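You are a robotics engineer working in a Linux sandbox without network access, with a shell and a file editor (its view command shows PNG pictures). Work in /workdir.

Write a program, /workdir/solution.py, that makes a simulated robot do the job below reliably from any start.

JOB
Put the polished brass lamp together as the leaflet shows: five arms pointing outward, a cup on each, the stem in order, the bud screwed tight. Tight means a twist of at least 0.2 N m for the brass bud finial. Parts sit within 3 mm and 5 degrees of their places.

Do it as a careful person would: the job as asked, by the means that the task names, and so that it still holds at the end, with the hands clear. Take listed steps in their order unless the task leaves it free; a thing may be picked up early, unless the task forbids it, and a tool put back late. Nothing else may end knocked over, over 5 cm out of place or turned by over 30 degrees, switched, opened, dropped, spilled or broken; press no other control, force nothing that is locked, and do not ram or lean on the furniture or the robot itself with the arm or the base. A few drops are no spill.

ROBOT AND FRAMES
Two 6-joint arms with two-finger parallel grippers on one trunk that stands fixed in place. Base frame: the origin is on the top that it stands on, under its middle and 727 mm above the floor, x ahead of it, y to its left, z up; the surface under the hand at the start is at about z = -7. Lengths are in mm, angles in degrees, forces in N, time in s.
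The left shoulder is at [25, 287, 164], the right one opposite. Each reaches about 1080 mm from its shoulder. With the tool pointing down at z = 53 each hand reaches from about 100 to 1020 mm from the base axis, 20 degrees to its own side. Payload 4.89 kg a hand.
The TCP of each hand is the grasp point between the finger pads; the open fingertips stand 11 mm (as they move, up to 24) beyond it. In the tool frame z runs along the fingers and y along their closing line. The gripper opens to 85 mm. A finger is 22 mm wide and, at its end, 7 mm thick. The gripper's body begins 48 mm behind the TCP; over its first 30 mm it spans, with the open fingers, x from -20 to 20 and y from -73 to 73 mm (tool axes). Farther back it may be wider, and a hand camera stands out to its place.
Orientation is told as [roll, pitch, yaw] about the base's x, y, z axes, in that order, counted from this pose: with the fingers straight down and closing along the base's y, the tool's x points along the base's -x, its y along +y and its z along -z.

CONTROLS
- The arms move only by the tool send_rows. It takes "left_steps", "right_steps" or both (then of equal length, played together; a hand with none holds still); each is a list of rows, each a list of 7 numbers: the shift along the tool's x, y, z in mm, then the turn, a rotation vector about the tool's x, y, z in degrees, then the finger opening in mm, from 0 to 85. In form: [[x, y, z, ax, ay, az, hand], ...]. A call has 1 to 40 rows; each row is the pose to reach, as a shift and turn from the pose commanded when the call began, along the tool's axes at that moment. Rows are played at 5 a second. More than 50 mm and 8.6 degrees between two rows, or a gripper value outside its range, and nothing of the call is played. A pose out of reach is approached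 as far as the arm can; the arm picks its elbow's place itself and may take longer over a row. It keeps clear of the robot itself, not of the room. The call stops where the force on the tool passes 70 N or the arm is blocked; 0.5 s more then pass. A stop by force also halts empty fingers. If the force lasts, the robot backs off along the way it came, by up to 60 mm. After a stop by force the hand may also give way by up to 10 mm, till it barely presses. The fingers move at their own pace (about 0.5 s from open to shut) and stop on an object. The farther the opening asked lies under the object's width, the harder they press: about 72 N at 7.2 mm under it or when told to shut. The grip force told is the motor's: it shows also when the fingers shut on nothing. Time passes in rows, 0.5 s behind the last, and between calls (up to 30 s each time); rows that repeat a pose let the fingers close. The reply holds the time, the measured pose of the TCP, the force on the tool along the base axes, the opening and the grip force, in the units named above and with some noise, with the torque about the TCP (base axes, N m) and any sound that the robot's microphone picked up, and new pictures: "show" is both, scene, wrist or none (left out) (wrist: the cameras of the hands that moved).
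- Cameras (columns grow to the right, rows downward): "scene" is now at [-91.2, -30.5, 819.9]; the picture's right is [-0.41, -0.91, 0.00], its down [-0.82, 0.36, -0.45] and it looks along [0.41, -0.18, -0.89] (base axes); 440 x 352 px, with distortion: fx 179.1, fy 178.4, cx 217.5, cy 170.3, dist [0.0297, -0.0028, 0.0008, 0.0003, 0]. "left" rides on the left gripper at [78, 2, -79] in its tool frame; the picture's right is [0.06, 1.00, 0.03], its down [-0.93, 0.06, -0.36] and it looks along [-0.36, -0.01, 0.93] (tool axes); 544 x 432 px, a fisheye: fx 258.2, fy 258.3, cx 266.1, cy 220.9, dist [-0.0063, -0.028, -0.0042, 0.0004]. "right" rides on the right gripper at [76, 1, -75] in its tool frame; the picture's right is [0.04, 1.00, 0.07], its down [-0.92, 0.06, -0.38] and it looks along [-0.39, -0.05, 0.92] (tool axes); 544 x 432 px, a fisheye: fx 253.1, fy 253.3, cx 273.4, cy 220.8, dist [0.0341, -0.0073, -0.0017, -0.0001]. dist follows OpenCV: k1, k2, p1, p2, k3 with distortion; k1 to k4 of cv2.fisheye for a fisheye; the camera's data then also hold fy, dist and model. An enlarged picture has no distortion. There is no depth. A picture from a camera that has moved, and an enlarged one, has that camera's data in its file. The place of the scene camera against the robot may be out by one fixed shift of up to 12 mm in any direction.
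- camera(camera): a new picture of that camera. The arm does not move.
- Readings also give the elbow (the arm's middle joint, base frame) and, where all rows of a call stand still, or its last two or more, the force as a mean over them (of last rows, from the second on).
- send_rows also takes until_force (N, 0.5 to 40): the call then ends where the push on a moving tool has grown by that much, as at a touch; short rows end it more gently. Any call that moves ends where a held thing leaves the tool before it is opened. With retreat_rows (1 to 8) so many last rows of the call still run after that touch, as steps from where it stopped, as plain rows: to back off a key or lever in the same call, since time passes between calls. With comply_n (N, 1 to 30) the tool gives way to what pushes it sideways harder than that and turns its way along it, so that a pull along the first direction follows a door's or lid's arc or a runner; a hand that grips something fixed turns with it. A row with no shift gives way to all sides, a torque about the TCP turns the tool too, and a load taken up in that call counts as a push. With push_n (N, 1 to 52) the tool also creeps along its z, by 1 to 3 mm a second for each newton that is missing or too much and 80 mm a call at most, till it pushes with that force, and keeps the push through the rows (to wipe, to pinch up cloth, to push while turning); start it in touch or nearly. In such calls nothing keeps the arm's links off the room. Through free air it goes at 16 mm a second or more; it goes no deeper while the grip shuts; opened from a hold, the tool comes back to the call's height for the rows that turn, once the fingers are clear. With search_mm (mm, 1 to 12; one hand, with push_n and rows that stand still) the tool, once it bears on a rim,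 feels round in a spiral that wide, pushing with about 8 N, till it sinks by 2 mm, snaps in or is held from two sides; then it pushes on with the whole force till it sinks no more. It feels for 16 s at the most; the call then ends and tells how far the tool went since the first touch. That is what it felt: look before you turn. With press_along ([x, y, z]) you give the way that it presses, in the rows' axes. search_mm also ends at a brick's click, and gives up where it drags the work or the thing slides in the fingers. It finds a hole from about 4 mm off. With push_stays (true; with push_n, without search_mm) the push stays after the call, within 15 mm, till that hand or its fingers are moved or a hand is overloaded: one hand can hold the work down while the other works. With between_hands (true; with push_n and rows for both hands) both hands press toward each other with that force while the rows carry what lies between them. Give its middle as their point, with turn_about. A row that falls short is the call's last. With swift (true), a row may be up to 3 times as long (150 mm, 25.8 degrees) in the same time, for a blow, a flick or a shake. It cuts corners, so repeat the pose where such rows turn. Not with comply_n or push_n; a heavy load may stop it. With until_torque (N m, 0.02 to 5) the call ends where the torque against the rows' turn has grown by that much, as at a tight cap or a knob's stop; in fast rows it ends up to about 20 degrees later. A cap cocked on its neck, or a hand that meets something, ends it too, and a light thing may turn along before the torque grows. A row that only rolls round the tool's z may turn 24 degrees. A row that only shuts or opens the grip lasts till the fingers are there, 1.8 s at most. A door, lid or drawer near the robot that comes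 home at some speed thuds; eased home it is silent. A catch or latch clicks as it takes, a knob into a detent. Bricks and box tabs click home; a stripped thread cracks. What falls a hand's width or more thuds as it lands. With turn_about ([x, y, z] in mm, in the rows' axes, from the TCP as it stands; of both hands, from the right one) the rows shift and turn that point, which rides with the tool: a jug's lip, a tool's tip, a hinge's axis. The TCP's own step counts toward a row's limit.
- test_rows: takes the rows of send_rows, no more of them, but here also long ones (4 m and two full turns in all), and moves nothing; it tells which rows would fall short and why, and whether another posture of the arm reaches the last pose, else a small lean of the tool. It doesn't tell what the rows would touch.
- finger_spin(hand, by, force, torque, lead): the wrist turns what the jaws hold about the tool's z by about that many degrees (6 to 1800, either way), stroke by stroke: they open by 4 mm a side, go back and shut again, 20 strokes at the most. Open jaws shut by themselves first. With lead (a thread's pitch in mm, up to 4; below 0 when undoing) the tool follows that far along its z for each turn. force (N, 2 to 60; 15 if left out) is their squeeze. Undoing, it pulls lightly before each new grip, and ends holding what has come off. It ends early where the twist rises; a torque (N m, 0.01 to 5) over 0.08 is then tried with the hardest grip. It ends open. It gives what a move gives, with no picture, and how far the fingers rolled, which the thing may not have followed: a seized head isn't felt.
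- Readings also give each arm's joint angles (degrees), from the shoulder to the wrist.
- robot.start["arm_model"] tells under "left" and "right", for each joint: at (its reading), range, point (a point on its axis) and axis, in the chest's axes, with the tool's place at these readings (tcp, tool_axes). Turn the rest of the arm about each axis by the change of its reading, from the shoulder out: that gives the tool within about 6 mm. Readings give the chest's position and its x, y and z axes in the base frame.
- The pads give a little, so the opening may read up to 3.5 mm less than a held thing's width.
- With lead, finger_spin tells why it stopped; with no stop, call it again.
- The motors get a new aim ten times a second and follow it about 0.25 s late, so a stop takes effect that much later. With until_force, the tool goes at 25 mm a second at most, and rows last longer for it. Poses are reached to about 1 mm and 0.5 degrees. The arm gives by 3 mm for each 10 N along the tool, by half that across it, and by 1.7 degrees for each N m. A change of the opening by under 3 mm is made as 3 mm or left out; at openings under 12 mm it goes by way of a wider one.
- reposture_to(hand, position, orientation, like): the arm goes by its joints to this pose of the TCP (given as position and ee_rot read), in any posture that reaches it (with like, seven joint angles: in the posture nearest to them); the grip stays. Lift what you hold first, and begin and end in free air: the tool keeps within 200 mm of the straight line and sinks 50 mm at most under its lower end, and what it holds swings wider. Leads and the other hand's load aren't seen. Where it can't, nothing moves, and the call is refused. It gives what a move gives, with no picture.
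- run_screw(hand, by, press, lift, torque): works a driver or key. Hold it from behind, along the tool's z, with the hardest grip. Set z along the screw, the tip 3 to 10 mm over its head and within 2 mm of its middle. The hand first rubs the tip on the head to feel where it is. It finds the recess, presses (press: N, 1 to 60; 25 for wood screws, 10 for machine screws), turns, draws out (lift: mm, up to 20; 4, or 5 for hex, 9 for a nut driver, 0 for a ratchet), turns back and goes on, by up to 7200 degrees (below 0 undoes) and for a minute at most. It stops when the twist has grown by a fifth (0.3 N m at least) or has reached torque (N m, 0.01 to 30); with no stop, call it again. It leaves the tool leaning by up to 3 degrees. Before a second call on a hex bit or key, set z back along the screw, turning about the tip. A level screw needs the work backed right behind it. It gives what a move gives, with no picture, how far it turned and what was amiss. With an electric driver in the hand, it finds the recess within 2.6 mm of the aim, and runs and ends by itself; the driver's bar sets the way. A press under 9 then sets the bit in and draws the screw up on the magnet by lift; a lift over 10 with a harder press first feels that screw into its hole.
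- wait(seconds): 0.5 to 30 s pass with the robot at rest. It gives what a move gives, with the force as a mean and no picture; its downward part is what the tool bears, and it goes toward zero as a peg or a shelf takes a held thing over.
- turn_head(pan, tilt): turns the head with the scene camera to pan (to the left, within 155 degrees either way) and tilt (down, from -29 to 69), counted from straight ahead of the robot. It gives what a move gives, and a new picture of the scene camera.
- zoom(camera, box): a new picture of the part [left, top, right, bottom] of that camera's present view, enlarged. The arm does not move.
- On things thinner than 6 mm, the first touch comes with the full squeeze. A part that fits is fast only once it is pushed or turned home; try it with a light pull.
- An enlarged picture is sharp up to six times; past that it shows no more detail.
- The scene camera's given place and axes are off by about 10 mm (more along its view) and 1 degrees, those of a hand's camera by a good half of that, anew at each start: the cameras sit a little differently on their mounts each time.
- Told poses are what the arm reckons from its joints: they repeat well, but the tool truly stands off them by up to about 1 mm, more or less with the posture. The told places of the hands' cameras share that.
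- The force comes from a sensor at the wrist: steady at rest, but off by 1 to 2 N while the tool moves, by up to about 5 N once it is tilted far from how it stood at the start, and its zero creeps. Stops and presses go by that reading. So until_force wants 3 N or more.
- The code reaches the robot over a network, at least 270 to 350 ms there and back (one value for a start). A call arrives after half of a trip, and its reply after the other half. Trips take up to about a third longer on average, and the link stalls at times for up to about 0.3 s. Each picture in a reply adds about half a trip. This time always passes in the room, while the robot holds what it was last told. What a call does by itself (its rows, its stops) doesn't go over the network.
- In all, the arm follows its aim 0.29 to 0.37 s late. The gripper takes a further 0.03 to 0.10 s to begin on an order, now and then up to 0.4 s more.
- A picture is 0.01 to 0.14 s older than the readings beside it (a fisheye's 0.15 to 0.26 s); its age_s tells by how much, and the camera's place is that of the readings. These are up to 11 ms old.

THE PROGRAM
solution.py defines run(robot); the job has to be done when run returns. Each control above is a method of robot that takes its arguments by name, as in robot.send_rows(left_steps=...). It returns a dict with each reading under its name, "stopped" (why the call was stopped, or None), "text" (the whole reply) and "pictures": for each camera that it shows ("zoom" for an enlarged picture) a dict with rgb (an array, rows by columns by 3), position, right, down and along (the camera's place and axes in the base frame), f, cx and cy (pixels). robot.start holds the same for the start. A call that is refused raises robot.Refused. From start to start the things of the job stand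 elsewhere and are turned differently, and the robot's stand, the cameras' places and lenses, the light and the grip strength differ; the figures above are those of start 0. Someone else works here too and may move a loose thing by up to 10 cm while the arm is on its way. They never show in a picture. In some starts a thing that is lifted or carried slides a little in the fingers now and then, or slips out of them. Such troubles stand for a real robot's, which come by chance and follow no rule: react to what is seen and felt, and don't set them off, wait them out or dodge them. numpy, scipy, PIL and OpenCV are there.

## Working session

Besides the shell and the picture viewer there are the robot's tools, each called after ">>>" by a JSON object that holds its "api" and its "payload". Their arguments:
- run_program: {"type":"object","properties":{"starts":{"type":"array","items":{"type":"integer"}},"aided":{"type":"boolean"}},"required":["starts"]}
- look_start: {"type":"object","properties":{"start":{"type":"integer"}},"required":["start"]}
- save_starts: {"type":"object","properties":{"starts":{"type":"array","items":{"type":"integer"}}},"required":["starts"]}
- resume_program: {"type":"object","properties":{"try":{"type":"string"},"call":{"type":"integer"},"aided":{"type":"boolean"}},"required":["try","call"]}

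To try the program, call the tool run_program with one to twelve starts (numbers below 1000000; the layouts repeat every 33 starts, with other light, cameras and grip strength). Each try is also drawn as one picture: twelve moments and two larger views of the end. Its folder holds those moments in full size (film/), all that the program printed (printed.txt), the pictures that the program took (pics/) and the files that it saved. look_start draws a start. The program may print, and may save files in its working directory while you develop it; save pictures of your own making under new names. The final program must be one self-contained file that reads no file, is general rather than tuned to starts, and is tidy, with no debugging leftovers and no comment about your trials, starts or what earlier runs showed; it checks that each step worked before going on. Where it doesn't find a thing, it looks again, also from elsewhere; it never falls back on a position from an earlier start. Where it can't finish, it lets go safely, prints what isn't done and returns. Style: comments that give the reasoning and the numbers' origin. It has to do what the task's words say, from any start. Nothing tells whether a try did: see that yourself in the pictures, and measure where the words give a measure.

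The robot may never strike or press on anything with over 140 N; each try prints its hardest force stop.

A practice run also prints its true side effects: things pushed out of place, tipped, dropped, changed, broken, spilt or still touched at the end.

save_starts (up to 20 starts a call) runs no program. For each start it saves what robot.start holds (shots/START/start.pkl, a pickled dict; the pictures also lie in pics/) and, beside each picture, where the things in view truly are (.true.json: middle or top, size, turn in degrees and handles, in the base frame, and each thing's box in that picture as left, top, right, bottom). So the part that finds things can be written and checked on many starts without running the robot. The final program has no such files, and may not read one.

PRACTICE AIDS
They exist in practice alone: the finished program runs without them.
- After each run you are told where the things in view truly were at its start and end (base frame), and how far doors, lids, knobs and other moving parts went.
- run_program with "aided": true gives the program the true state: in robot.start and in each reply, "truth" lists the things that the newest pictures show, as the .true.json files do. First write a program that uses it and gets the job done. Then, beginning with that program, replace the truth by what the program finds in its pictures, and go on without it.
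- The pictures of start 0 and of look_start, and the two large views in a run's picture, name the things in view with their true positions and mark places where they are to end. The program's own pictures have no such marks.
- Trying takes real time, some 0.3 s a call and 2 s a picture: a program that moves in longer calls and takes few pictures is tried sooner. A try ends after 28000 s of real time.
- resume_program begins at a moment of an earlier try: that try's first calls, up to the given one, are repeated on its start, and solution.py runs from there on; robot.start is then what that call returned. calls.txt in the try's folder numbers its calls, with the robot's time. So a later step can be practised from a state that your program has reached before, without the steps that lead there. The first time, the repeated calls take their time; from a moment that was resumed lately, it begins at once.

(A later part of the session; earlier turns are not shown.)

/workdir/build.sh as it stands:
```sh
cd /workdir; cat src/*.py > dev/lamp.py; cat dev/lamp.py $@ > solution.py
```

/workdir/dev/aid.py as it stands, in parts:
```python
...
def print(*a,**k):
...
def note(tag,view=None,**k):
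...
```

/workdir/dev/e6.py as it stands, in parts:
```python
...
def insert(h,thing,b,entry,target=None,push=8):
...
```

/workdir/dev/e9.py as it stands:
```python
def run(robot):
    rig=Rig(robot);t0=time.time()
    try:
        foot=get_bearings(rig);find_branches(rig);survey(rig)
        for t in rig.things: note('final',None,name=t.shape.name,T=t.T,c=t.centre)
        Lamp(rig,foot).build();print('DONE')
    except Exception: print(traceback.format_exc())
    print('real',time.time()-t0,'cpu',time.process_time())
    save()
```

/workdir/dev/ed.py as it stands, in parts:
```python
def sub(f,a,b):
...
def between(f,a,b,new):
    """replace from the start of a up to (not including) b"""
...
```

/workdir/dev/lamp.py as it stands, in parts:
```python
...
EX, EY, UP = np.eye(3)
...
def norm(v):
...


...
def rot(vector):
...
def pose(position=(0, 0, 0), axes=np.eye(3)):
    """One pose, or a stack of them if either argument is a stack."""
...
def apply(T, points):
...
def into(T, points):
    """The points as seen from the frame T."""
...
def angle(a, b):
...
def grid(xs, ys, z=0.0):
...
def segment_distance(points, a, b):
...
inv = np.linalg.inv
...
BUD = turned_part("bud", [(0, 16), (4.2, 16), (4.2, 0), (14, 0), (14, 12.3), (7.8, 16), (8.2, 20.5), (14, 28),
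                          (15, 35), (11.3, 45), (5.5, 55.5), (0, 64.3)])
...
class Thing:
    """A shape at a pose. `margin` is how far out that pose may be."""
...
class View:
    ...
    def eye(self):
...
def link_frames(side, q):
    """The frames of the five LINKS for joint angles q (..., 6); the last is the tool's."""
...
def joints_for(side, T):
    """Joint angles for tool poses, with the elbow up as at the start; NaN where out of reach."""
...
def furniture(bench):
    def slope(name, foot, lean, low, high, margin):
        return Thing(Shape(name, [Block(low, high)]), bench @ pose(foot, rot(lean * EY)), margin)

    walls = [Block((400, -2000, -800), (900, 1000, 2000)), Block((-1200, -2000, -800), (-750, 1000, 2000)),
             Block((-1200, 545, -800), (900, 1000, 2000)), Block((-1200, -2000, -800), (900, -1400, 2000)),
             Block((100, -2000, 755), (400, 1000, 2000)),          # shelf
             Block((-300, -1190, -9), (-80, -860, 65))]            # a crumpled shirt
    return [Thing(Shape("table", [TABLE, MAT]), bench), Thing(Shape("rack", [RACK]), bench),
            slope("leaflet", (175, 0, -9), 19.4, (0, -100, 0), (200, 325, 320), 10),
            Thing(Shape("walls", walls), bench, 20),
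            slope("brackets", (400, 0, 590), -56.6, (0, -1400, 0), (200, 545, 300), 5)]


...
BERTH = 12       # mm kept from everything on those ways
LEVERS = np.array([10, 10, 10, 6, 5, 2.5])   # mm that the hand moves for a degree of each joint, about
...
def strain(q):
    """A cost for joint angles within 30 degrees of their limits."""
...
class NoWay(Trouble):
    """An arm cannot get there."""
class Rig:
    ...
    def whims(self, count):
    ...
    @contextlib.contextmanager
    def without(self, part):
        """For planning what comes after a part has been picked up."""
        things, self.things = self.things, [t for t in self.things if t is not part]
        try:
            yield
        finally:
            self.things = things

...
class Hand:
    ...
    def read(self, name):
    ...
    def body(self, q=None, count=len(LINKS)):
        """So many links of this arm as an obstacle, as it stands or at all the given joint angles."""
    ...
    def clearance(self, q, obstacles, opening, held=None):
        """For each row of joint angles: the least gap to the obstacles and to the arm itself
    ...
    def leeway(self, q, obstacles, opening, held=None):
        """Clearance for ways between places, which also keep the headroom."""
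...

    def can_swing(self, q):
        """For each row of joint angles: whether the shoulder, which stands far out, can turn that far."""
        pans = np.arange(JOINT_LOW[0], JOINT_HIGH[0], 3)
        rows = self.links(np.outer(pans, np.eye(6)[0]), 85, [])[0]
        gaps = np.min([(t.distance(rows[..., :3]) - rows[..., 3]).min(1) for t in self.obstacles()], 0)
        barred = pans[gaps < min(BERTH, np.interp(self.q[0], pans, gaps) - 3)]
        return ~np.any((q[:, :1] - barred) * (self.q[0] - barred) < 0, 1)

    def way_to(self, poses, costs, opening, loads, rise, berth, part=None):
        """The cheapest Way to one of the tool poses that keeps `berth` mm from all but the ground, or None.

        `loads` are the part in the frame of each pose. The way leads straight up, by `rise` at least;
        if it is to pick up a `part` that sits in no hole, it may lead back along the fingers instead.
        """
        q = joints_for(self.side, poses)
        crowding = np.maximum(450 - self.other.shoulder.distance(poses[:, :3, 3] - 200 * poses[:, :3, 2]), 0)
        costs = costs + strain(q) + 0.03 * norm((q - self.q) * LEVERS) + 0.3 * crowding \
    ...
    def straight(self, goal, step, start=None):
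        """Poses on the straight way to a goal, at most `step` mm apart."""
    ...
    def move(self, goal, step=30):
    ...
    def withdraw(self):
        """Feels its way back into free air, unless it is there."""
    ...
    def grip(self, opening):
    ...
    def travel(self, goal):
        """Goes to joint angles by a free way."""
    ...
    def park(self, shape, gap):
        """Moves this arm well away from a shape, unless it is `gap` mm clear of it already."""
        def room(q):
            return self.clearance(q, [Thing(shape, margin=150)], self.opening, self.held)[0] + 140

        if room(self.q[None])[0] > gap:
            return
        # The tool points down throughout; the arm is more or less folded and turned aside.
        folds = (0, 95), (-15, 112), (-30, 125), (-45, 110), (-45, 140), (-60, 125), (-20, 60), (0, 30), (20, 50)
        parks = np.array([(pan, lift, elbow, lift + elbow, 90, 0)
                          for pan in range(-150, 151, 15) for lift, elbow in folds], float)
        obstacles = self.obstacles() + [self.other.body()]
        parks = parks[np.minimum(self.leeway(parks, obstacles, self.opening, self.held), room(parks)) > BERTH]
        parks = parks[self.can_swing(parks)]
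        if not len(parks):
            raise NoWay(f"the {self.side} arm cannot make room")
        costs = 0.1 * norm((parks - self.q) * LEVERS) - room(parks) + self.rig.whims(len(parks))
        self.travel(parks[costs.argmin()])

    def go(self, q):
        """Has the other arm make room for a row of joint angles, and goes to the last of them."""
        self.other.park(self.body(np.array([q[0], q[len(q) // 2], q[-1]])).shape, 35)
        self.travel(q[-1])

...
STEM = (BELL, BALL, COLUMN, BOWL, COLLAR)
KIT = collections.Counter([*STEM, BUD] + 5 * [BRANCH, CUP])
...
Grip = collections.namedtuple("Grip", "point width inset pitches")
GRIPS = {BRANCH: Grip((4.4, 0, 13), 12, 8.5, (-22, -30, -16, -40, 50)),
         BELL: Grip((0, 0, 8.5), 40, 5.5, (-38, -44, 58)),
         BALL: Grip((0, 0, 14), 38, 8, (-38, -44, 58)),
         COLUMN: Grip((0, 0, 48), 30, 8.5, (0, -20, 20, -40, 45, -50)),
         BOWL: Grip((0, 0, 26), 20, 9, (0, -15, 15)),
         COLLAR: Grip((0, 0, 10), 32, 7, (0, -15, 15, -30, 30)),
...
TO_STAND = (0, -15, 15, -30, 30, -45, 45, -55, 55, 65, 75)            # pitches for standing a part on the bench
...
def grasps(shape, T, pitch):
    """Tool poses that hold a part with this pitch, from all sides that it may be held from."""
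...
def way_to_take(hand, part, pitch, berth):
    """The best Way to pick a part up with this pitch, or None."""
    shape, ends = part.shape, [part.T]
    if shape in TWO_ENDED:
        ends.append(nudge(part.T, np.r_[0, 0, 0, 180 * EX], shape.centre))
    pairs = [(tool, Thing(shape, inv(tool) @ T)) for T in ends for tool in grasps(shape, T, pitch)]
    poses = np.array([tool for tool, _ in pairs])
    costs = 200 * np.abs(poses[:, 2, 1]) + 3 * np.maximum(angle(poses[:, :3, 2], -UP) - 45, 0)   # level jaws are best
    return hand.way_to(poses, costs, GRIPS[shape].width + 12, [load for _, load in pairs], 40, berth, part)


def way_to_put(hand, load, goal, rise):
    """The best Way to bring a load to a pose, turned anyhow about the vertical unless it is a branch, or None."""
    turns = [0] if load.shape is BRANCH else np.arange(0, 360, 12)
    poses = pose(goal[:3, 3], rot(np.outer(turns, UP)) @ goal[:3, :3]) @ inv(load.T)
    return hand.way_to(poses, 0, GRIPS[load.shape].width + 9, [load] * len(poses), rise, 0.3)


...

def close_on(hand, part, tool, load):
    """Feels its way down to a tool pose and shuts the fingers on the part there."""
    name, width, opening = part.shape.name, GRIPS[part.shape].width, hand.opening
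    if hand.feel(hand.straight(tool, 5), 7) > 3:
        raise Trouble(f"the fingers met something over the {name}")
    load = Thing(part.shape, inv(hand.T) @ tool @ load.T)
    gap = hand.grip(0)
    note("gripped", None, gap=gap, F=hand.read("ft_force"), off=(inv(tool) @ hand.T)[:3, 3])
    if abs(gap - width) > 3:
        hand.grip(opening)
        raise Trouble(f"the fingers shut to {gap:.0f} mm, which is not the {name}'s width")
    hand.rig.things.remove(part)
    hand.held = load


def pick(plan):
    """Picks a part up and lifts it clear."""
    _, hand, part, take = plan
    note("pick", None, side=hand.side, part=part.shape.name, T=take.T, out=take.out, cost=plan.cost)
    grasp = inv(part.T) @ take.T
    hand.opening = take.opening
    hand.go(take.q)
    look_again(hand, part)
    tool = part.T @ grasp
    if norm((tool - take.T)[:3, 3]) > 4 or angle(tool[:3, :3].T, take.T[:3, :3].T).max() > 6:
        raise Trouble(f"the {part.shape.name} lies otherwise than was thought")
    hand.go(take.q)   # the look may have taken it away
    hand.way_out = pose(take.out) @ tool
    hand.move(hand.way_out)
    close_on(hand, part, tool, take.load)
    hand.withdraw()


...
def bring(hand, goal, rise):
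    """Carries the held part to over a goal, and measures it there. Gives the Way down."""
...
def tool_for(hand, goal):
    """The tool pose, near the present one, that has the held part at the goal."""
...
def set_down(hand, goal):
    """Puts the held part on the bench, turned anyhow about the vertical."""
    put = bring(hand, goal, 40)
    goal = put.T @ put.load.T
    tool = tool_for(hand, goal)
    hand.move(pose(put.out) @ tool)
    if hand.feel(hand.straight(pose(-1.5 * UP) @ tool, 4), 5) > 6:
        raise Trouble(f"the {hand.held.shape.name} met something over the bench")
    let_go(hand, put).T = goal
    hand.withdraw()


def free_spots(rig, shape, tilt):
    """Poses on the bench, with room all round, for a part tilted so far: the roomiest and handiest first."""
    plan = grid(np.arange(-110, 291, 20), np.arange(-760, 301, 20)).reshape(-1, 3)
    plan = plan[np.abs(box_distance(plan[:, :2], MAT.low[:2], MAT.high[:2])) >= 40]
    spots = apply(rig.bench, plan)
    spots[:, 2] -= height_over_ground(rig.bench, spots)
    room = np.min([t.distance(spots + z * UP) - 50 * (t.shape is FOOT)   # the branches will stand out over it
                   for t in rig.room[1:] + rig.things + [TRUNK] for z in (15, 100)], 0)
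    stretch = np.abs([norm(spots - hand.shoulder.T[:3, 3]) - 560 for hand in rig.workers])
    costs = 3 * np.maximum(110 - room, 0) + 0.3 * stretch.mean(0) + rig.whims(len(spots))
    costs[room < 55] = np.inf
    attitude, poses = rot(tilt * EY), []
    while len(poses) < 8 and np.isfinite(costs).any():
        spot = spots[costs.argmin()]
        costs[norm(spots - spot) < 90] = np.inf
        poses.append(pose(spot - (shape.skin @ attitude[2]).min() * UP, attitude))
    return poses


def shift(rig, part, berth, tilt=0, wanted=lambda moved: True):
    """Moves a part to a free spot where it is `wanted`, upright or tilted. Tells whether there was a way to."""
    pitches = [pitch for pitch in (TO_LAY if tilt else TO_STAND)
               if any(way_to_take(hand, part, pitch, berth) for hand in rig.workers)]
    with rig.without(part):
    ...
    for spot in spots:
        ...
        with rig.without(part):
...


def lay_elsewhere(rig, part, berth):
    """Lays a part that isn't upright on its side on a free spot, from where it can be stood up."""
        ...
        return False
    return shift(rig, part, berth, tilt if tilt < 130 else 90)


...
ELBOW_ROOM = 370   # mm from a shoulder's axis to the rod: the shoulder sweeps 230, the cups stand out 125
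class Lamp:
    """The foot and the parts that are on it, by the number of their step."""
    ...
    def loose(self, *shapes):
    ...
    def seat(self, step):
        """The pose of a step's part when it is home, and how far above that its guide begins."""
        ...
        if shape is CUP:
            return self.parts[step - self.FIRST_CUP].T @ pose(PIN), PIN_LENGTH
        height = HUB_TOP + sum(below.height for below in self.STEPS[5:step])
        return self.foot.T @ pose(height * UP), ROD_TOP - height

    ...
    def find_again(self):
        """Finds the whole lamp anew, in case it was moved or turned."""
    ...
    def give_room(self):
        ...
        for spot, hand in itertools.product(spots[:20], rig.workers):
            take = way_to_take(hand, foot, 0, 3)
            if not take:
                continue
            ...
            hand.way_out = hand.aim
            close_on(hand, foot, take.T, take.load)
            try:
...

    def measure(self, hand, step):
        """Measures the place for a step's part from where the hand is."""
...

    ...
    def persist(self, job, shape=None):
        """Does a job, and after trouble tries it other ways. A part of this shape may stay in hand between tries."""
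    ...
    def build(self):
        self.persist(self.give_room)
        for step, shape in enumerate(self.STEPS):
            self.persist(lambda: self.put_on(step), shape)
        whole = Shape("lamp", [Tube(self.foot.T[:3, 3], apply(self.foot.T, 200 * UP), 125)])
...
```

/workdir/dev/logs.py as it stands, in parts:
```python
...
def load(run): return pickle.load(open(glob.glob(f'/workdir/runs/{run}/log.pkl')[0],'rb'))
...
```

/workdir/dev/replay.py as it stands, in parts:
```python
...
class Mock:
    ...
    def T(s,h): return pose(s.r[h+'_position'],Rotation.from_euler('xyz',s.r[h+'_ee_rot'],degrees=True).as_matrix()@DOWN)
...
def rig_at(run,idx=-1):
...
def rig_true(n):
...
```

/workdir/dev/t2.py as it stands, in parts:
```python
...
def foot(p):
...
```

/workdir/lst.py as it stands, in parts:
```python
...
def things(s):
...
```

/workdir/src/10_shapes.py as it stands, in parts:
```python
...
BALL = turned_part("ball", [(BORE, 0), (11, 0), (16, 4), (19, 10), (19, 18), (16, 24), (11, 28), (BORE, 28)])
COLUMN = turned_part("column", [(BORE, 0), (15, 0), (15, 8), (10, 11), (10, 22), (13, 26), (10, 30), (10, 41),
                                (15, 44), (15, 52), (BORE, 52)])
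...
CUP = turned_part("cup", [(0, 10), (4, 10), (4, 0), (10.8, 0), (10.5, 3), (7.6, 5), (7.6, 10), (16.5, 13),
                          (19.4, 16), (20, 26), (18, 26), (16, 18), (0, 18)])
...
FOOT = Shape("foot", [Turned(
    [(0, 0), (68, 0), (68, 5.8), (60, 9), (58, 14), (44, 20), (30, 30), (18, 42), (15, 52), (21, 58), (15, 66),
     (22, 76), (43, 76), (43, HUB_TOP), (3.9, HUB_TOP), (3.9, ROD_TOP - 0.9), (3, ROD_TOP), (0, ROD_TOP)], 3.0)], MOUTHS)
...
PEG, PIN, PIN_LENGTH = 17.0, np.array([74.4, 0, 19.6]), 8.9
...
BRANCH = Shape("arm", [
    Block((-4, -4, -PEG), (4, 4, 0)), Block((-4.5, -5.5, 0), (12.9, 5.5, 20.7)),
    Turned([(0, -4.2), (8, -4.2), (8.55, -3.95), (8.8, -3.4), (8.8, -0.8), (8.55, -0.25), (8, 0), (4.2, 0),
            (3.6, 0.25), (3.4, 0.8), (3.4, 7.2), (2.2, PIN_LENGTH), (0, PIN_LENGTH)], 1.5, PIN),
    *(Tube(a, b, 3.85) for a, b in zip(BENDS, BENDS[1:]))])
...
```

```bash
cd /workdir && python3 - <<'E'
import sys; sys.path.insert(0,'dev')
from ed import *
between(4,'''        # The tool points down throughout; the arm''','    def go(self, q):','''        # Either the tool points down from a more or less folded arm, or the arm just shifts aside.
        folds = (0, 95), (-15, 112), (-30, 125), (-45, 110), (-45, 140), (-60, 125), (-20, 60)
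        parks = np.vstack([[(pan, lift, elbow, lift + elbow, 90, 0) for pan in range(-150, 151, 15) for lift, elbow in folds],
                           self.q + self.rig.random.normal(size=(150, 6)) * (20, 20, 20, 15, 10, 20)])
        obstacles = self.obstacles() + [self.other.body()]
        parks = parks[self.is_posture(parks) & self.can_swing(parks)]
        parks = parks[np.minimum(self.leeway(parks, obstacles, self.opening, self.held), room(parks)) > BERTH]
        costs = 0.15 * norm((parks - self.q) * LEVERS) + strain(parks) - room(parks) + self.rig.whims(len(parks))
        for q in parks[np.argsort(costs)[:12:4]]:
            with contextlib.suppress(NoWay):
                return self.travel(q)
        raise NoWay(f"the {self.side} arm cannot make room")

''')
sub(4,'''    def can_swing(self, q):''','''    def is_posture(self, q):
        """For each row of joint angles: whether it is how the arm would reach that tool pose."""
        return norm(joints_for(self.side, link_frames(self.side, q)[-1]) - q) < 1

    def can_swing(self, q):''')
sub(4,'''            free &= ~np.isnan(joints_for(self.side, link_frames(self.side, q)[-1])[:, 0]) | (needed < BERTH) \\
                | (norm((q - start) * LEVERS) < 60)''','''            free &= self.is_posture(q) | (norm((q - start) * LEVERS) < 60)''')
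E
sh build.sh dev/aid.py dev/e9.py
cat > dev/t20.py <<'E'
from replay import *
rig=rig_true(6);foot=rig.foot;h=rig.hands[0]
print(way_to_take(h,foot,0,3))
here=foot.T[:3,3]
spots = apply(rig.bench, grid(np.arange(-80, 81, 10), np.arange(-570, -159, 10)).reshape(-1, 3))
spots=spots[norm((spots-h.shoulder.T[:3,3])[:,:2])>370];print(len(spots))
print([(t.shape.name,into(rig.bench,t.centre)[:2].round().tolist()) for t in rig.things if t.shape is not BRANCH])
E
python3 dev/t20.py
```

```text
None
53
[('foot', [-95.0, -260.0]), ('cup', [-277.0, 79.0]), ('cup', [-42.0, 135.0]), ('cup', [-125.0, -510.0]), ('cup', [33.0, 197.0]), ('cup', [120.0, 134.0]), ('bell', [-128.0, -98.0]), ('ball', [171.0, -146.0]), ('column', [-22.0, -625.0]), ('bowl', [79.0, -563.0]), ('collar', [-12.0, -592.0])]
```

```bash
cd /workdir && python3 - <<'E'
import sys; sys.path.insert(0,'dev')
from ed import *
sub(7,'''            take = way_to_take(hand, foot, 0, 3)
''','''            poses = grasps(FOOT, foot.T, 0)
            take = hand.way_to(poses, 0, 40, [None] * len(poses), 40, 3)
''')
sub(7,'close_on(hand, foot, take.T, take.load)','close_on(hand, foot, take.T, inv(take.T) @ foot.T)')
sub(6,'close_on(hand, part, tool, take.load)','close_on(hand, part, tool, take.load.T)')
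sub(6,'''def close_on(hand, part, tool, load):
    """Feels its way down to a tool pose and shuts the fingers on the part there."""''','''def close_on(hand, part, tool, held_at):
    """Feels its way down to a tool pose and shuts the fingers on the part, which is `held_at` in that frame."""''')
sub(6,'inv(hand.T) @ tool @ load.T)','inv(hand.T) @ tool @ held_at)')
E
sh build.sh dev/aid.py dev/e9.py
export OMP_NUM_THREADS=1 OPENBLAS_NUM_THREADS=1; (python3 dev/m3.py v 6 > /tmp/a.txt 2>&1 &  python3 dev/m3.py v 11 > /tmp/b.txt 2>&1; wait); cat /tmp/a.txt /tmp/b.txt;  (python3 dev/m3.py q 0 1 2 3 4 5 8 9 10 12 13 14 15 16 > /tmp/a.txt 2>&1 &  python3 dev/m3.py q 17 18 19 20 22 23 24 25 26 27 28 29 31 32 > /tmp/b.txt 2>&1; wait); cat /tmp/a.txt /tmp/b.txt | cut -c1-400
```

```text
[]
6 FAIL 3 6s FOOT [  30. -180.] larm26 larm19 larm25 <Trouble: the arm cannot be got at.> <Trouble: the arm cannot be got at.> <Trouble: the arm cannot be got at.> <Trouble: the arm cannot be got at.> <Trouble: the arm cannot be got at.> <Trouble: the arm cannot be got at.> <Trouble: the arm cannot be got at.> <Trouble: the arm cannot be got at.>
[('right', array([34., 13., 78., 91., 90., 34.]), ([('walls', 4.5), ('brackets', 10.7)], 'self', 60, 'low', 299), array([  0., -60., 125.,  65.,  90.,   0.]), ([], 'self', 60, 'low', 270), 'other', array([-27., -11.,  95.,  84.,  90., 122.]))]
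11 FAIL 20 468s larm24 larm24 larm24 larm18 larm24 lbel15 lbel38 <Trouble: the right arm cannot make room.> lbel38 <Trouble: the right arm cannot make room.> lbel38 <Trouble: the right arm cannot make room.> lbel38 lbal44 lcol0 lbow0 <Trouble: the right arm cannot make room.> lbow0 <Trouble: the right arm cannot make room.> lbow0 <Trouble: the right arm cannot make room.> lbow0 <Trouble: the right arm cannot make room.> lbow0 <Trouble: the right arm cannot make room.> lbow0 <Trouble: the right arm cannot make room.> lbow0 <Trouble: the right arm cannot make room.> lbow0 <Trouble: the right arm cannot make room.>
Still running in the background as job /tmp/bash_jobs.1000/d2aac1ddb4ee (pid 4210).
```

```bash
sleep 200; cat /tmp/a.txt /tmp/b.txt | cut -c1-300 | tr '\n' '|'
```

```text
0 ok 25 30s <Trouble: the bud cannot be got at.>|[]|1 FAIL 7 66s rarm20 rarm26 larm20 larm26 larm26 rbel38 rbal38 <Trouble: the column cannot be got at.> <Trouble: the column cannot be got at.> <Trouble: the column cannot be got at.> <Trouble: the column cannot be got at.> <Trouble: the column cannot be got at.> <Trouble: the column cannot be got at.|2 ok 18 40s |3 ok 17 25s |4 ok 19 75s <Trouble: no free way for the left arm.> <Trouble: no free way for the left arm.>|5 ok 19 27s |8 ok 17 41s |Traceback (most recent call last):|  File "/workdir/dev/m3.py", line 29, in <module>|    for n in sys.argv[2:]: run1(int(n),sys.argv[1]=='v')|                           ~~~~^^^^^^^^^^^^^^^^^^^^^^^^^|  File "/workdir/dev/m3.py", line 24, in run1|    try: L.build();r='ok'|         ~~~~~~~^^|  File "/workdir/dev/lamp.py", line 1822, in build|    self.persist(lambda: self.put_on(step), shape)|    ~~~~~~~~~~~~^^^^^^^^^^^^^^^^^^^^^^^^^^^^^^^^^^|  File "/workdir/dev/lamp.py", line 1812, in persist|    survey(rig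, rig.lost_at)|    ~~~~~~^^^^^^^^^^^^^^^^^^|  File "/workdir/dev/lamp.py", line 1195, in survey|    whole = hand.look()|  File "/workdir/dev/lamp.py", line 1021, in look|    picture = self.rig.call("camera", camera=self.side)["pictures"][self.side]|              ~~~~~~~~~~~~~^^^^^^^^^^^^^^^^^^^^^^^^^^^^|  File "/workdir/dev/lamp.py", line 690, in call|    reply = getattr(self.robot, control)(**arguments)|            ~~~~~~~^^^^^^^^^^^^^^^^^^^^^|AttributeError: 'Mock' object has no attribute 'camera'|
```

```bash
cd /workdir; kill -- -$(cat /tmp/bash_jobs.1000/d2aac1ddb4ee/pid); python3 - <<'E'
import sys; sys.path.insert(0,'dev')
from ed import *
sub(4,'(-80, -860, 65))]','(-80, -860, 45))]')
E
sh build.sh dev/aid.py dev/e9.py
cat >> dev/replay.py <<'E'
def why(h,q,but=(),op=24,other=True,held=None):
    q=np.atleast_2d(q);s,low=h.clearance(q,[],op,held)
    return [(t.shape.name,c) for t in h.obstacles(*but)+[h.other.body()]*other if (c:=round(float(h.clearance(q,[t],op,held)[0].min()),1))<min(15,s.min()-.1)],'self',int(s.min()),'low',int(low.min())
def dump(rig,n): pickle.dump([dict(tag='x',bench=rig.bench,things=[(t.shape.name,t.T) for t in rig.things],reading={a:b for a,b in rig.reading.items() if a not in('pictures',)},held={h.side:h.held and (h.held.shape.name,h.held.T) for h in rig.hands})],open(os.makedirs(f'/workdir/runs/mock_start{n}',exist_ok=True) or f'/workdir/runs/mock_start{n}/log.pkl','wb'))
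import os
E
cat > dev/m3.py <<'E'
# kinematic mock of the whole build with perfect perception
from replay import *
import lamp as M
_route=Hand.route;_c=M.close_on
class Stop(Exception): pass
def run1(n,verbose=False):
    rig=rig_true(n);m=rig.robot;ev=[]
    for s in KIT-collections.Counter(t.shape for t in rig.things):
        spot=free_spots(rig,s,88*(s is BUD))[3];rig.things.append(Thing(s,pose(spot[:3,3],rot(n*77.*UP)@spot[:3,:3])))
    def route(h,goal):
        try: return _route(h,goal)
        except NoWay:
            ev.append(str((h.side,h.q.astype(int).tolist(),why(h,h.q),goal.astype(int).tolist(),why(h,goal),'other',h.other.q.astype(int).tolist())));dump(rig,n)
            if sum(e[0]=='(' for e in ev)>1: raise Stop
            raise
    Hand.route=route
    def nt(tag,view=None,**k):
        if tag=='pick': ev.append(k['side'][0]+k['part'][:5]+'%d'%(180-angle(k['T'][:3,2],UP)+.5)+('!%d'%k['cost'] if k['cost']>600 else ''))
        if tag=='lifted': ev.append('FOOT')
    def pr(s):
        ev.append('<'+s[9:]+'>');dump(rig,n)
        if sum(e[0]=='<' for e in ev)>1: raise Stop
    M.note=nt;M.look_again=lambda h,p:None;M.measure_held=lambda h:0;M.print=pr
    def co(hand,part,tool,load): m.width=GRIPS[part.shape].width;_c(hand,part,tool,load)
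    M.close_on=co;M.lower_onto=lambda h,seat,e,r:h.move(tool_for(h,seat))
    Lamp.measure=lambda *a:None;Lamp.screw=lambda *a:None;Lamp.is_seated=lambda *a:True;Lamp.find_again=lambda s:ev.append(str(into(rig.bench,s.foot.T[:3,3])[:2].round()))
    if n%33 in(6,11): rig.workers=rig.hands[:1]
    t0=time.time();L=Lamp(rig,rig.foot)
    try: L.build();r='ok'
    except (Trouble,Stop) as e: r='FAIL'
    picks=len([e for e in ev if e[0] in 'lr'])
    print(n,r,picks,'%.0fs'%(time.time()-t0),' '.join(ev if verbose or r!='ok' or picks>21 else [e for e in ev if e[0] not in 'lr' or '!' in e]),flush=True)
for n in sys.argv[2:]: run1(int(n),sys.argv[1]=='v')
E
cat > dev/mm.sh <<'E'
export OMP_NUM_THREADS=1 OPENBLAS_NUM_THREADS=1; cd /workdir; v=$1; shift
echo $@ | tr ' ' '\n' | xargs -P2 -I{} timeout 250 python3 dev/m3.py $v {} 2>&1 | cut -c1-700
E
sh dev/mm.sh q 6 11 0 1 4 17
```

```text
6 FAIL 3 4s FOOT [  30. -180.] larm26 larm19 larm25 <the arm cannot be got at.> <the arm cannot be got at.>
11 ok 19 17s 
0 ok 25 30s rarm18 larm25 larm18 larm18 larm18 rbell26 rball38 rcolum20 rbowl0 rcolla15 rbud2 rbud2 rbud2 rbud2 rbud2 rbud2 rbud2 <the bud cannot be got at.> rbud2 rbud58 rbud0 rcup0 rcup0 rcup0 rcup0 rcup0
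1 FAIL 7 25s rarm20 rarm26 larm20 larm26 larm26 rbell38 rball38 <the column cannot be got at.> <the column cannot be got at.>
17 ok 18 27s 
4 FAIL 19 65s rarm20 rarm20 rarm20 larm20 larm20 lbell38 lball38 lcolum50 rbowl0 lcolla0 rbud2 rbud23 rbud0 rcup0 rcup0 rcup0 rcup0 lcup30 ('left', [24, -26, 82, 97, 86, -29], ([], 'self', 60, 'low', 531), [60, 49, 56, 106, 60, -89], ([], 'self', 60, 'low', 99), 'other', [40, -6, 89, 118, 109, 84]) <no free way for the left arm.> lcup30 ('left', [61, 45, 65, 120, 61, -71], ([], 'self', 60, 'low', 99), [27, -13, 125, 96, 63, -124], ([], 'self', 60, 'low', 168), 'other', [40, -6, 89, 118, 109, 84])
```

```bash
cd /workdir; python3 - <<'E'
import sys; sys.path.insert(0,'dev')
from ed import *
sub(4,'''        self.other.park(self.body(np.array([q[0], q[len(q) // 2], q[-1]])).shape, 35)
''','''        work = [q[0], q[len(q) // 2], q[-1]]
        try:
            self.other.park(self.body(np.array([*np.linspace(self.q, q[-1], 6)[1:-1], *work])).shape, 35)
        except NoWay:   # then this arm has to go round it
            self.other.park(self.body(np.array(work)).shape, 35)
''')
sub(6,'''    """The best Way to bring a load to a pose, turned anyhow about the vertical unless it is a branch, or None."""
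    turns = [0] if load.shape is BRANCH else np.arange(0, 360, 12)
    poses = pose(goal[:3, 3], rot(np.outer(turns, UP)) @ goal[:3, :3]) @ inv(load.T)
''','''    """The best Way to bring a load to a pose, turned anyhow about its axis unless it is a branch, or None."""
    turns = [0] if load.shape is BRANCH else np.arange(0, 360, 10)
    poses = goal @ pose(axes=rot(np.outer(turns, UP))) @ inv(load.T)
''')
sub(6,'''    costs = 200 * np.abs(poses[:, 2, 1]) + 3 * np.maximum(angle(poses[:, :3, 2], -UP) - 45, 0)   # level jaws are best
    return hand.way_to(poses, costs, GRIPS''','''    return hand.way_to(poses, GRIPS''')
sub(6,'hand.way_to(poses, 0, GRIPS[load','hand.way_to(poses, GRIPS[load')
sub(7,'hand.way_to(poses, 0, 40,','hand.way_to(poses, 40,')
sub(4,'def way_to(self, poses, costs, opening','def way_to(self, poses, opening')
sub(4,'''        costs = costs + strain(q) + 0.03 * norm((q - self.q) * LEVERS) + 0.3 * crowding \\
            + self.rig.whims(len(q))
''','''        askew = 200 * np.abs(poses[:, 2, 1]) + 3 * np.maximum(angle(poses[:, :3, 2], -UP) - 45, 0)   # level jaws are best
        costs = askew + strain(q) + 0.03 * norm((q - self.q) * LEVERS) + 0.3 * crowding + self.rig.whims(len(q))
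''')
sub(6,'''    """Puts the held part on the bench, turned anyhow about the vertical."""
    put = bring(hand, goal, 40)
    goal = put.T @ put.load.T
''','''    """Puts the held part on the bench."""
    put = bring(hand, goal, 40)
''')
between(6,'''    attitude, poses = rot(tilt * EY), []''','def shift(','''    attitudes, poses = [rot(turn * UP) @ rot(tilt * EY) for turn in (180, 120, -120, 60, -60)[:5 if tilt else 1]], []
    for _ in range(8):
        if np.isfinite(costs).any():
            spot = spots[costs.argmin()]
            costs[norm(spots - spot) < 90] = np.inf
            poses += [pose(spot - (shape.skin @ axes[2]).min() * UP, axes) for axes in attitudes]
    return poses


''')
sub(6,'''    return shift(rig, part, berth, tilt if tilt < 130 else 90)
''','''    return shift(rig, part, berth, tilt if tilt < 130 else 90,
                 lambda moved: any(way_to_take(hand, moved, 45, BERTH) for hand in rig.workers))
''')
E
sh build.sh dev/aid.py dev/e9.py
cat > dev/t20.py <<'E'
from replay import *
rig=rig_at('mock_start6');foot=[t for t in rig.things if t.shape is FOOT][0]
L=Lamp(rig,foot);L.parts={i:t for i,t in enumerate(rig.things) if t.shape is BRANCH and t.T[2,3]>80};h=rig.hands[0]
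for T,b in [(b.T,b) for b in L.loose(BRANCH)]+[(L.seat(s)[0],None) for s in (3,4)]:
  for p in (-22,40,50):
    q=joints_for('left',grasps(BRANCH,T,p));print(p,q.round(),'' if np.isnan(q).any() else why(h,q,[b]))
rig=rig_at('mock_start1');c=[t for t in rig.things if t.shape is COLUMN][0];print(c.centre,c.axis,[t for t in true_things(1) if 'column' in t['name']])
E
python3 dev/t20.py
```

```text
-22 [[nan nan nan nan nan nan]] 
40 [[-73.  23. 106.  86.  88.   2.]] ([('rack', 0.0)], 'self', 60, 'low', 35)
50 [[-73.  30. 100.  76.  88.   1.]] ([('rack', 0.1)], 'self', 60, 'low', 35)
-22 [[nan nan nan nan nan nan]] 
40 [[-67.  25. 103.  85.  84.   6.]] ([('rack', 0.0)], 'self', 60, 'low', 35)
50 [[-68.  31.  97.  75.  84.   5.]] ([('rack', 0.1)], 'self', 60, 'low', 35)
-22 [[ -65.  -16.  137.  113.   70. -114.]] ([('foot', 2.0), ('arm', 7.1)], 'self', 60, 'low', 99)
40 [[-76. -12. 137. 101.  57.  50.]] ([('foot', 1.4), ('arm', 6.6)], 'self', 60, 'low', 99)
50 [[-81.  -7. 136.  93.  53.  40.]] ([('foot', 1.2), ('arm', 7.2)], 'self', 60, 'low', 98)
-22 [[ -48.    4.  117.   99.   85. -168.]] ([('foot', 2.0), ('arm', 7.1)], 'self', 60, 'low', 99)
40 [[-50.  15. 106.  81.  83.   9.]] ([('foot', 1.4), ('arm', 6.6)], 'self', 60, 'low', 99)
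50 [[-50.  21. 100.  72.  82.   7.]] ([('foot', 1.2), ('arm', 7.2)], 'self', 60, 'low', 98)
[ 157.   -127.     12.92] [0.99 0.14 0.  ] [{'name': 'brass column', 'centre': [157.0, -127.0, 13.0], 'size': [30.0, 30.0, 52.0], 'yaw': 98.0, 'tilt': 90, 'foot_top_z': [-5.0, 30.0], 'box': [135, -56, 183, -15]}]
```

```bash
cd /workdir; python3 - <<'E'
import sys; sys.path.insert(0,'dev')
from ed import *
sub(6,'Grip((4.4, 0, 13), 12, 8.5, (-22, -30, -16, -40, 50))','Grip((4.4, 0, 14.5), 12, 8.5, (-22, -30, -16, -40, 42, 50))')
sub(4,'''    def without(self, part):
        """For planning what comes after a part has been picked up."""
        things, self.things = self.things, [t for t in self.things if t is not part]''','''    def without(self, part, but_with=()):
        """For planning ahead, to when a part has been picked up or others have been put on."""
        things, self.things = self.things, [t for t in self.things if t is not part] + list(but_with)''')
sub(7,'''            return self.parts[step - self.FIRST_CUP].T @ pose(PIN), PIN_LENGTH
''','''            below = step - self.FIRST_CUP
            return (self.parts[below].T if below in self.parts else self.seat(below)[0]) @ pose(PIN), PIN_LENGTH
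''')
sub(7,'''    def measure(self, hand, step):''','''    def clear_round(self):
        """Moves away the loose parts that could not be picked up once the lamp stands over them."""
        rig, whole = self.rig, [Thing(shape, self.seat(step)[0], 4) for step, shape in enumerate(self.STEPS)]
        for part in self.loose(*STEM, BUD, CUP):
            with rig.without(part, whole):
                hemmed_in = norm((part.T - self.foot.T)[:2, 3]) < 220 and not any(
                    way_to_take(hand, part, pitch, 1) for pitch in TO_STAND for hand in rig.workers)
            if hemmed_in and not shift(rig, part, 3):
                lay_elsewhere(rig, part, 3)

    def measure(self, hand, step):''')
sub(7,'''        self.persist(self.give_room)
''','''        self.persist(self.give_room)
        self.persist(self.clear_round)
''')
E
sh build.sh dev/aid.py dev/e9.py; sh dev/mm.sh v 6 1 0 4
```

```text
6 FAIL 6 11s FOOT [  30. -180.] larm26 larm25 larm25 larm45 larm45 lbell38 <the ball cannot be got at.> <the ball cannot be got at.>
1 ok 18 27s rcolum0 rarm26 rarm26 larm26 larm26 larm26 rbell38 rball38 rcolum50 rbowl0 rcolla0 lbud33 rbud0 rcup0 lcup0 lcup15 lcup49 rcup15
0 ok 18 22s rarm24 larm25 larm24 larm24 larm24 rbell26 rball38 rcolum20 rbowl0 rcolla15 rbud2 rbud58 rbud0 rcup0 rcup0 rcup0 rcup0 rcup0
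4 ok 17 24s rarm20 rarm26 larm26 larm26 larm26 rbell38 lball38 lcolum50 rbowl0 lcolla0 rbud13 rbud0 rcup0 rcup0 rcup0 rcup0 lcup30
```

```bash
cd /workdir; cat > dev/t20.py <<'E'
from replay import *
rig=rig_at('mock_start6');rig.workers=rig.hands[:1];foot=[t for t in rig.things if t.shape is FOOT][0]
L=Lamp(rig,foot);h=rig.hands[0]
b=[t for t in rig.things if t.shape is BALL][0]
print([(p,(w:=way_to_take(h,b,p,1)) and round(w.cost)) for p in TO_STAND])
goal=L.seat(6)[0]
for p in GRIPS[BALL].pitches:
    P=grasps(BALL,goal,p)[::2];q=joints_for('left',P)
    print(p,way_to_put(h,Thing(BALL,inv(P[0])@goal),goal,170) is not None,[(int(x[5]),why(h,x,[b],47,False)[0]) for x in q if not np.isnan(x[0])])
E
python3 dev/t20.py
```

```text
[(0, None), (-15, None), (15, None), (-30, None), (30, None), (-45, None), (45, None), (-55, None), (55, None), (65, None), (75, None)]
-38 True [(25, [('foot', 11.6), ('arm', 10.7), ('arm', 10.7), ('bell', 11.3)]), (66, [('foot', 11.6), ('arm', 9.9), ('arm', 9.1), ('bell', 11.3)]), (105, [('foot', 11.6), ('arm', 9.1), ('arm', 14.3), ('arm', 13.7), ('bell', 11.3)]), (134, [('foot', 11.6), ('arm', 12.5), ('arm', 9.1), ('bell', 11.3)]), (155, [('foot', 11.6), ('arm', 9.1), ('arm', 11.0), ('bell', 11.3)]), (-152, [('foot', 11.6), ('arm', 12.2), ('arm', 9.6), ('bell', 11.3)]), (-132, [('foot', 11.6), ('arm', 9.1), ('arm', 11.0), ('bell', 11.3)]), (-104, [('foot', 11.6), ('arm', 12.5), ('arm', 9.1), ('bell', 11.3)]), (-65, [('foot', 11.6), ('arm', 9.1), ('arm', 14.3), ('arm', 13.7), ('bell', 11.3)])]
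-44 True [(25, [('arm', 10.1), ('arm', 10.1), ('bell', 11.2)]), (69, [('arm', 10.2), ('arm', 9.0), ('bell', 11.2)]), (110, [('arm', 9.0), ('arm', 13.0), ('bell', 11.2)]), (139, [('arm', 13.2), ('arm', 14.9), ('arm', 9.0), ('bell', 11.2)]), (158, [('arm', 9.0), ('arm', 11.5), ('bell', 11.2)]), (-156, [('arm', 11.4), ('arm', 9.2), ('bell', 11.2)]), (-137, [('arm', 9.0), ('arm', 11.5), ('bell', 11.2)]), (-111, [('arm', 14.9), ('arm', 13.2), ('arm', 9.0), ('bell', 11.2)])]
58 True [(5, [('arm', 10.3), ('arm', 10.3), ('bell', 11.2)]), (16, [('arm', 10.1), ('arm', 9.0), ('bell', 11.2)]), (29, [('arm', 9.0), ('arm', 14.9), ('arm', 12.5), ('bell', 11.2)]), (49, [('arm', 13.0), ('arm', 14.1), ('arm', 9.0), ('bell', 11.2)]), (-105, [('arm', 11.2), ('arm', 9.3), ('bell', 11.2)]), (-55, []), (-29, [('arm', 14.1), ('arm', 13.0), ('arm', 9.0), ('bell', 11.2)]), (-14, [('leaflet', -30.4), ('arm', 9.0), ('arm', 14.9), ('arm', 12.5), ('bell', 11.2)]), (-3, [('arm', 10.1), ('arm', 9.0), ('bell', 11.2)])]
```

```bash
cd /workdir; python3 - <<'E'
import sys; sys.path.insert(0,'dev')
from ed import *
between(7,'''    def give_room(self):''','''    def measure(self, hand, step):''','''    def hemmed_in(self, things):
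        """The loose parts that no hand could pick up if these things stood in place of the bare foot."""
        rig, near = self.rig, [t for t in self.loose(*STEM, BUD, CUP) if norm((t.T - things[0].T)[:2, 3]) < 260]
        with rig.without(self.foot, things):
            return [part for part in near
                    if not any(way_to_take(hand, part, pitch, 1) for pitch in TO_STAND for hand in rig.workers)]

    def clear_round(self):
        """Moves away the loose parts that could not be picked up once the lamp stands over them."""
        whole = [self.foot] + [Thing(shape, self.seat(step)[0], 4) for step, shape in enumerate(self.STEPS)]
        for part in self.hemmed_in(whole):
            if not shift(self.rig, part, 3):
                lay_elsewhere(self.rig, part, 3)

    def give_room(self):
        """Moves the bare foot along the mat if it stands so near a shoulder that the arm cannot work round it."""
        rig, foot, here = self.rig, self.foot, self.foot.T[:3, 3]

        def elbow_room(places):
            return np.min([norm((places - hand.shoulder.T[:3, 3])[..., :2]) for hand in rig.hands], 0)

        if elbow_room(here) > ELBOW_ROOM - 60:   # it then bars only a narrow part of that arm's swing
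            return
        spots = apply(rig.bench, grid(np.arange(-80, 81, 10), np.arange(-570, -179, 10)).reshape(-1, 3))
        others = np.vstack([apply(t.T, t.shape.skin) for t in rig.things if t is not foot]) * (1, 1, 0) + here * UP
        spots = [spot for spot in spots[elbow_room(spots) > ELBOW_ROOM] if segment_distance(others, here, spot).min() > 80]
        spots = sorted(spots, key=lambda spot: norm(spot - here) + 3 * max(150 - norm(others - spot).min(), 0))[:40]
        spots.sort(key=lambda spot: len(self.hemmed_in([Thing(FOOT, pose(spot), 8)])))
        if not any(self.carry_foot(hand, spot) for spot in spots for hand in rig.workers):
            print("The foot stands close to a shoulder and cannot be moved.")

    def carry_foot(self, hand, spot):
        """Carries the foot by its rod, just clear of the mat, where a slip does no harm. Tells whether it could."""
        foot, poses = self.foot, grasps(FOOT, self.foot.T, 0)
        take = hand.way_to(poses, 40, [None] * len(poses), 40, 3)
        if not take:
            return False
        lifted, there = pose(12 * UP) @ take.T, pose(spot - foot.T[:3, 3])
        path = [take.T, *hand.straight(there @ lifted, 10, lifted), pose(take.out) @ there @ take.T]
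        q = joints_for(hand.side, np.array(path))
        if np.isnan(q).any() or hand.clearance(q, hand.obstacles(foot), 85)[0].min() < BERTH:
            return False
        hand.opening = take.opening
        hand.go([q[-1], q[0], take.q[-1]])
        self.measure(hand, 0)
        hand.way_out = hand.aim
        close_on(hand, foot, take.T, inv(take.T) @ foot.T)
        try:
            hand.move(lifted, 3)
            note("lifted", None, F=hand.read("ft_force"), z=(hand.T - take.T)[2, 3])
            hand.move(there @ lifted, 6)
            hand.move(there @ take.T, 2)
        finally:
            foot.T, hand.held = pose((hand.T - take.T)[:3, 3] * (1, 1, 0)) @ foot.T, None
            self.rig.things.append(foot)
            hand.way_out = pose(take.out) @ hand.aim
            hand.grip(85)
        hand.withdraw()
        self.find_again()
        return True

''')
E
sh build.sh dev/aid.py dev/e9.py; sh dev/mm.sh v 6 11; (sh dev/mm.sh q 2 3 5 7 8 9 10 12 13 14 15 16 17 18 19 20 21 22 23 24 25 26 27 28 29 30 31 32 > /tmp/all.txt &)
```

```text
11 ok 19 19s lball15 larm24 larm24 larm24 larm18 larm24 lbell15 lbell38 lball38 lcolum0 lbowl0 lcolla15 lbud43 lbud0 lcup0 lcup0 lcup0 lcup0 lcup15
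6 FAIL 6 20s FOOT [  80. -270.] larm26 larm25 larm25 larm45 larm45 lbell38 <the ball cannot be got at.> <the ball cannot be got at.>
```

```bash
cd /workdir; cat > dev/t20.py <<'E'
from replay import *
rig=rig_true(6);h=rig.hands[0]
b=[t for t in rig.things if t.shape is BALL][0];print(angle(b.axis,UP),into(rig.bench,b.centre))
print([(p,(w:=way_to_take(h,b,p,1)) and round(w.cost)) for p in TO_STAND])
rig.foot.T=rig.bench@pose((80,-270,0))
print([(p,(w:=way_to_take(h,b,p,1)) and round(w.cost)) for p in TO_STAND])
for p in (0,30):
    P=grasps(BALL,b.T,p)[::3];q=joints_for('left',P)
    print(p,[(int(x[5]),why(h,x,[b],50,False)[0]) for x in q if not np.isnan(x[0])])
E
python3 dev/t20.py
```

```text
0.0 [ 170.88 -145.89    5.  ]
[(0, 163), (-15, 213), (15, None), (-30, 255), (30, 270), (-45, None), (45, None), (-55, None), (55, None), (65, None), (75, None)]
[(0, None), (-15, None), (15, None), (-30, 255), (30, 270), (-45, None), (45, 262), (-55, None), (55, None), (65, None), (75, None)]
0 [(29, [('table', -1.1), ('leaflet', 0.9), ('foot', -7.8)]), (74, [('table', -1.1), ('leaflet', -9.9), ('foot', -7.8)]), (119, [('table', 1.5), ('leaflet', -15.2), ('foot', -7.8)]), (164, [('table', -1.1), ('leaflet', -30.1), ('foot', -7.8)]), (-150, [('table', -1.1), ('leaflet', -10.6), ('foot', -7.8)]), (-105, [('table', -1.1), ('leaflet', -9.9), ('foot', -7.8)]), (-60, [('table', 1.5), ('leaflet', -15.2), ('foot', -7.8)]), (-15, [('table', -1.1), ('leaflet', -3.3), ('foot', -7.8)])]
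30 [(20, [('table', -4.3), ('leaflet', -26.7)]), (57, [('table', -4.3), ('leaflet', -26.3)]), (106, [('table', 4.7), ('leaflet', -4.0)]), (161, [('table', 0.7), ('leaflet', 5.4), ('foot', -1.4)]), (-145, [('table', -4.3), ('foot', -23.2)]), (-91, [('table', -4.3), ('leaflet', 6.8), ('foot', -15.4)]), (-45, [('table', 4.7), ('leaflet', -23.6)]), (-10, [('table', 1.2), ('leaflet', -80.4)])]
```

```bash
cd /workdir; sleep 330; cat /tmp/all.txt | tr '\n' '|'; python3 - <<'E'
import sys; sys.path.insert(0,'dev')
from ed import *
sub(7,'''            if not shift(self.rig, part, 3):
                lay_elsewhere(self.rig, part, 3)
''','''            any(shift(self.rig, part, berth) or lay_elsewhere(self.rig, part, berth) for berth in (3, 1))
''')
E
sh build.sh dev/aid.py dev/e9.py; sh dev/mm.sh v 6
```

```text
6 FAIL 9 22s FOOT [  80. -270.] lball30 larm26 larm25 larm25 larm45 larm45 lbell38 lball38 <the right arm cannot make room.> lball38 <the right arm cannot make room.>
```

```bash
cd /workdir; cat > dev/t20.py <<'E'
from replay import *
rig=rig_at('mock_start6');rig.workers=rig.hands[:1];foot=[t for t in rig.things if t.shape is FOOT][0]
L=Lamp(rig,foot);h,o=rig.hands
b=[t for t in rig.things if t.shape is BALL];print(b and b[0].centre,h.held,h.q.round(),o.q.round(),o.T[:3,3],why(o,o.q))
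P=np.outer(np.arange(-150,151,15),np.eye(6)[0]);print(P[o.can_swing(P),0])
print([(int(p[0]),why(o,p+[0,-30,125,95,90,0])[0]) for p in P[::2]])
E
python3 dev/t20.py; cat /tmp/all.txt | tr '\n' '|'; pgrep -f m3.py
```

```text
[533.78 172.92   7.  ] None [ -7.  -3.  97.  71. 121. 131.] [39.  5. 82. 87. 90. 39.] [388.2  17.3 368.2] ([('walls', 10.7)], 'self', 60, 'low', 341)
[-135. -120. -105.  -90.  -75.  -60.  -45.  -30.  -15.    0.   15.   30.   45.   60.   75.   90.  105.]
[(-150, [('walls', -179.9)]), (-120, [('walls', -193.7)]), (-90, [('walls', -126.4)]), (-60, [('walls', -19.8)]), (-30, [('walls', 10.7)]), (0, [('walls', 10.7)]), (30, [('walls', -30.0)]), (60, [('walls', -98.3)]), (90, [('walls', -143.2)]), (120, [('walls', -156.0)]), (150, [('walls', -100.4)])]
4393
4491
4492
4493
4494
```

```bash
cd /workdir; python3 - <<'E'
import sys; sys.path.insert(0,'dev')
from ed import *
sub(4,'(-80, -860, 45))]','(-80, -860, 35))]')
E
sh build.sh dev/aid.py dev/e9.py; sh dev/mm.sh v 6;  cat /tmp/all.txt | tr '\n' '|'
```

```text
6 ok 18 24s FOOT [  80. -270.] lball30 larm26 larm25 larm25 larm45 larm45 lbell38 lball38 lcolum0 lbowl0 lcolla0 lbud58 lbud0 lcup0 lcup0 lcup0 lcup47 lcup30
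3 ok 17 25s |2 ok 19 33s |5 ok 18 25s |7 ok 18 41s ('left', [46, 55, 46, 117, 92, 10], ([], 'self', 60, 'low', 81), [90, -20, 60, 40, 90, 0], ([], 'self', 60, 'low', 562), 'other', [45, -27, 84, 120, 83, -11])|8 ok 17 34s |9 ok 17 32s |10 ok 18 23s |12 ok 17 21s |13 ok 18 31s |14 ok 18 23s |15 ok 17 19s |16 ok 18 25s |17 ok 18 43s |18 ok 19 26s |19 ok 17 22s |20 ok 18 23s |21 ok 17 25s |22 FAIL 17 36s rcup15 rarm24 rarm24 rarm24 rarm44 rarm24 lbell38 lball38 rcolum20 rbowl0 rcolla0 rbud33 rbud0 rcup0 rcup0 rcup0 rcup0 <the cup cannot be got at.> <the cup cannot be got at.>|23 ok 19 23s |24 ok 17 23s |25 ok 18 26s |26 ok 18 29s |27 ok 18 22s |28 ok 19 26s |29 ok 17 36s |30 ok 17 30s |31 ok 18 25s |32 ok 19 27s |
```

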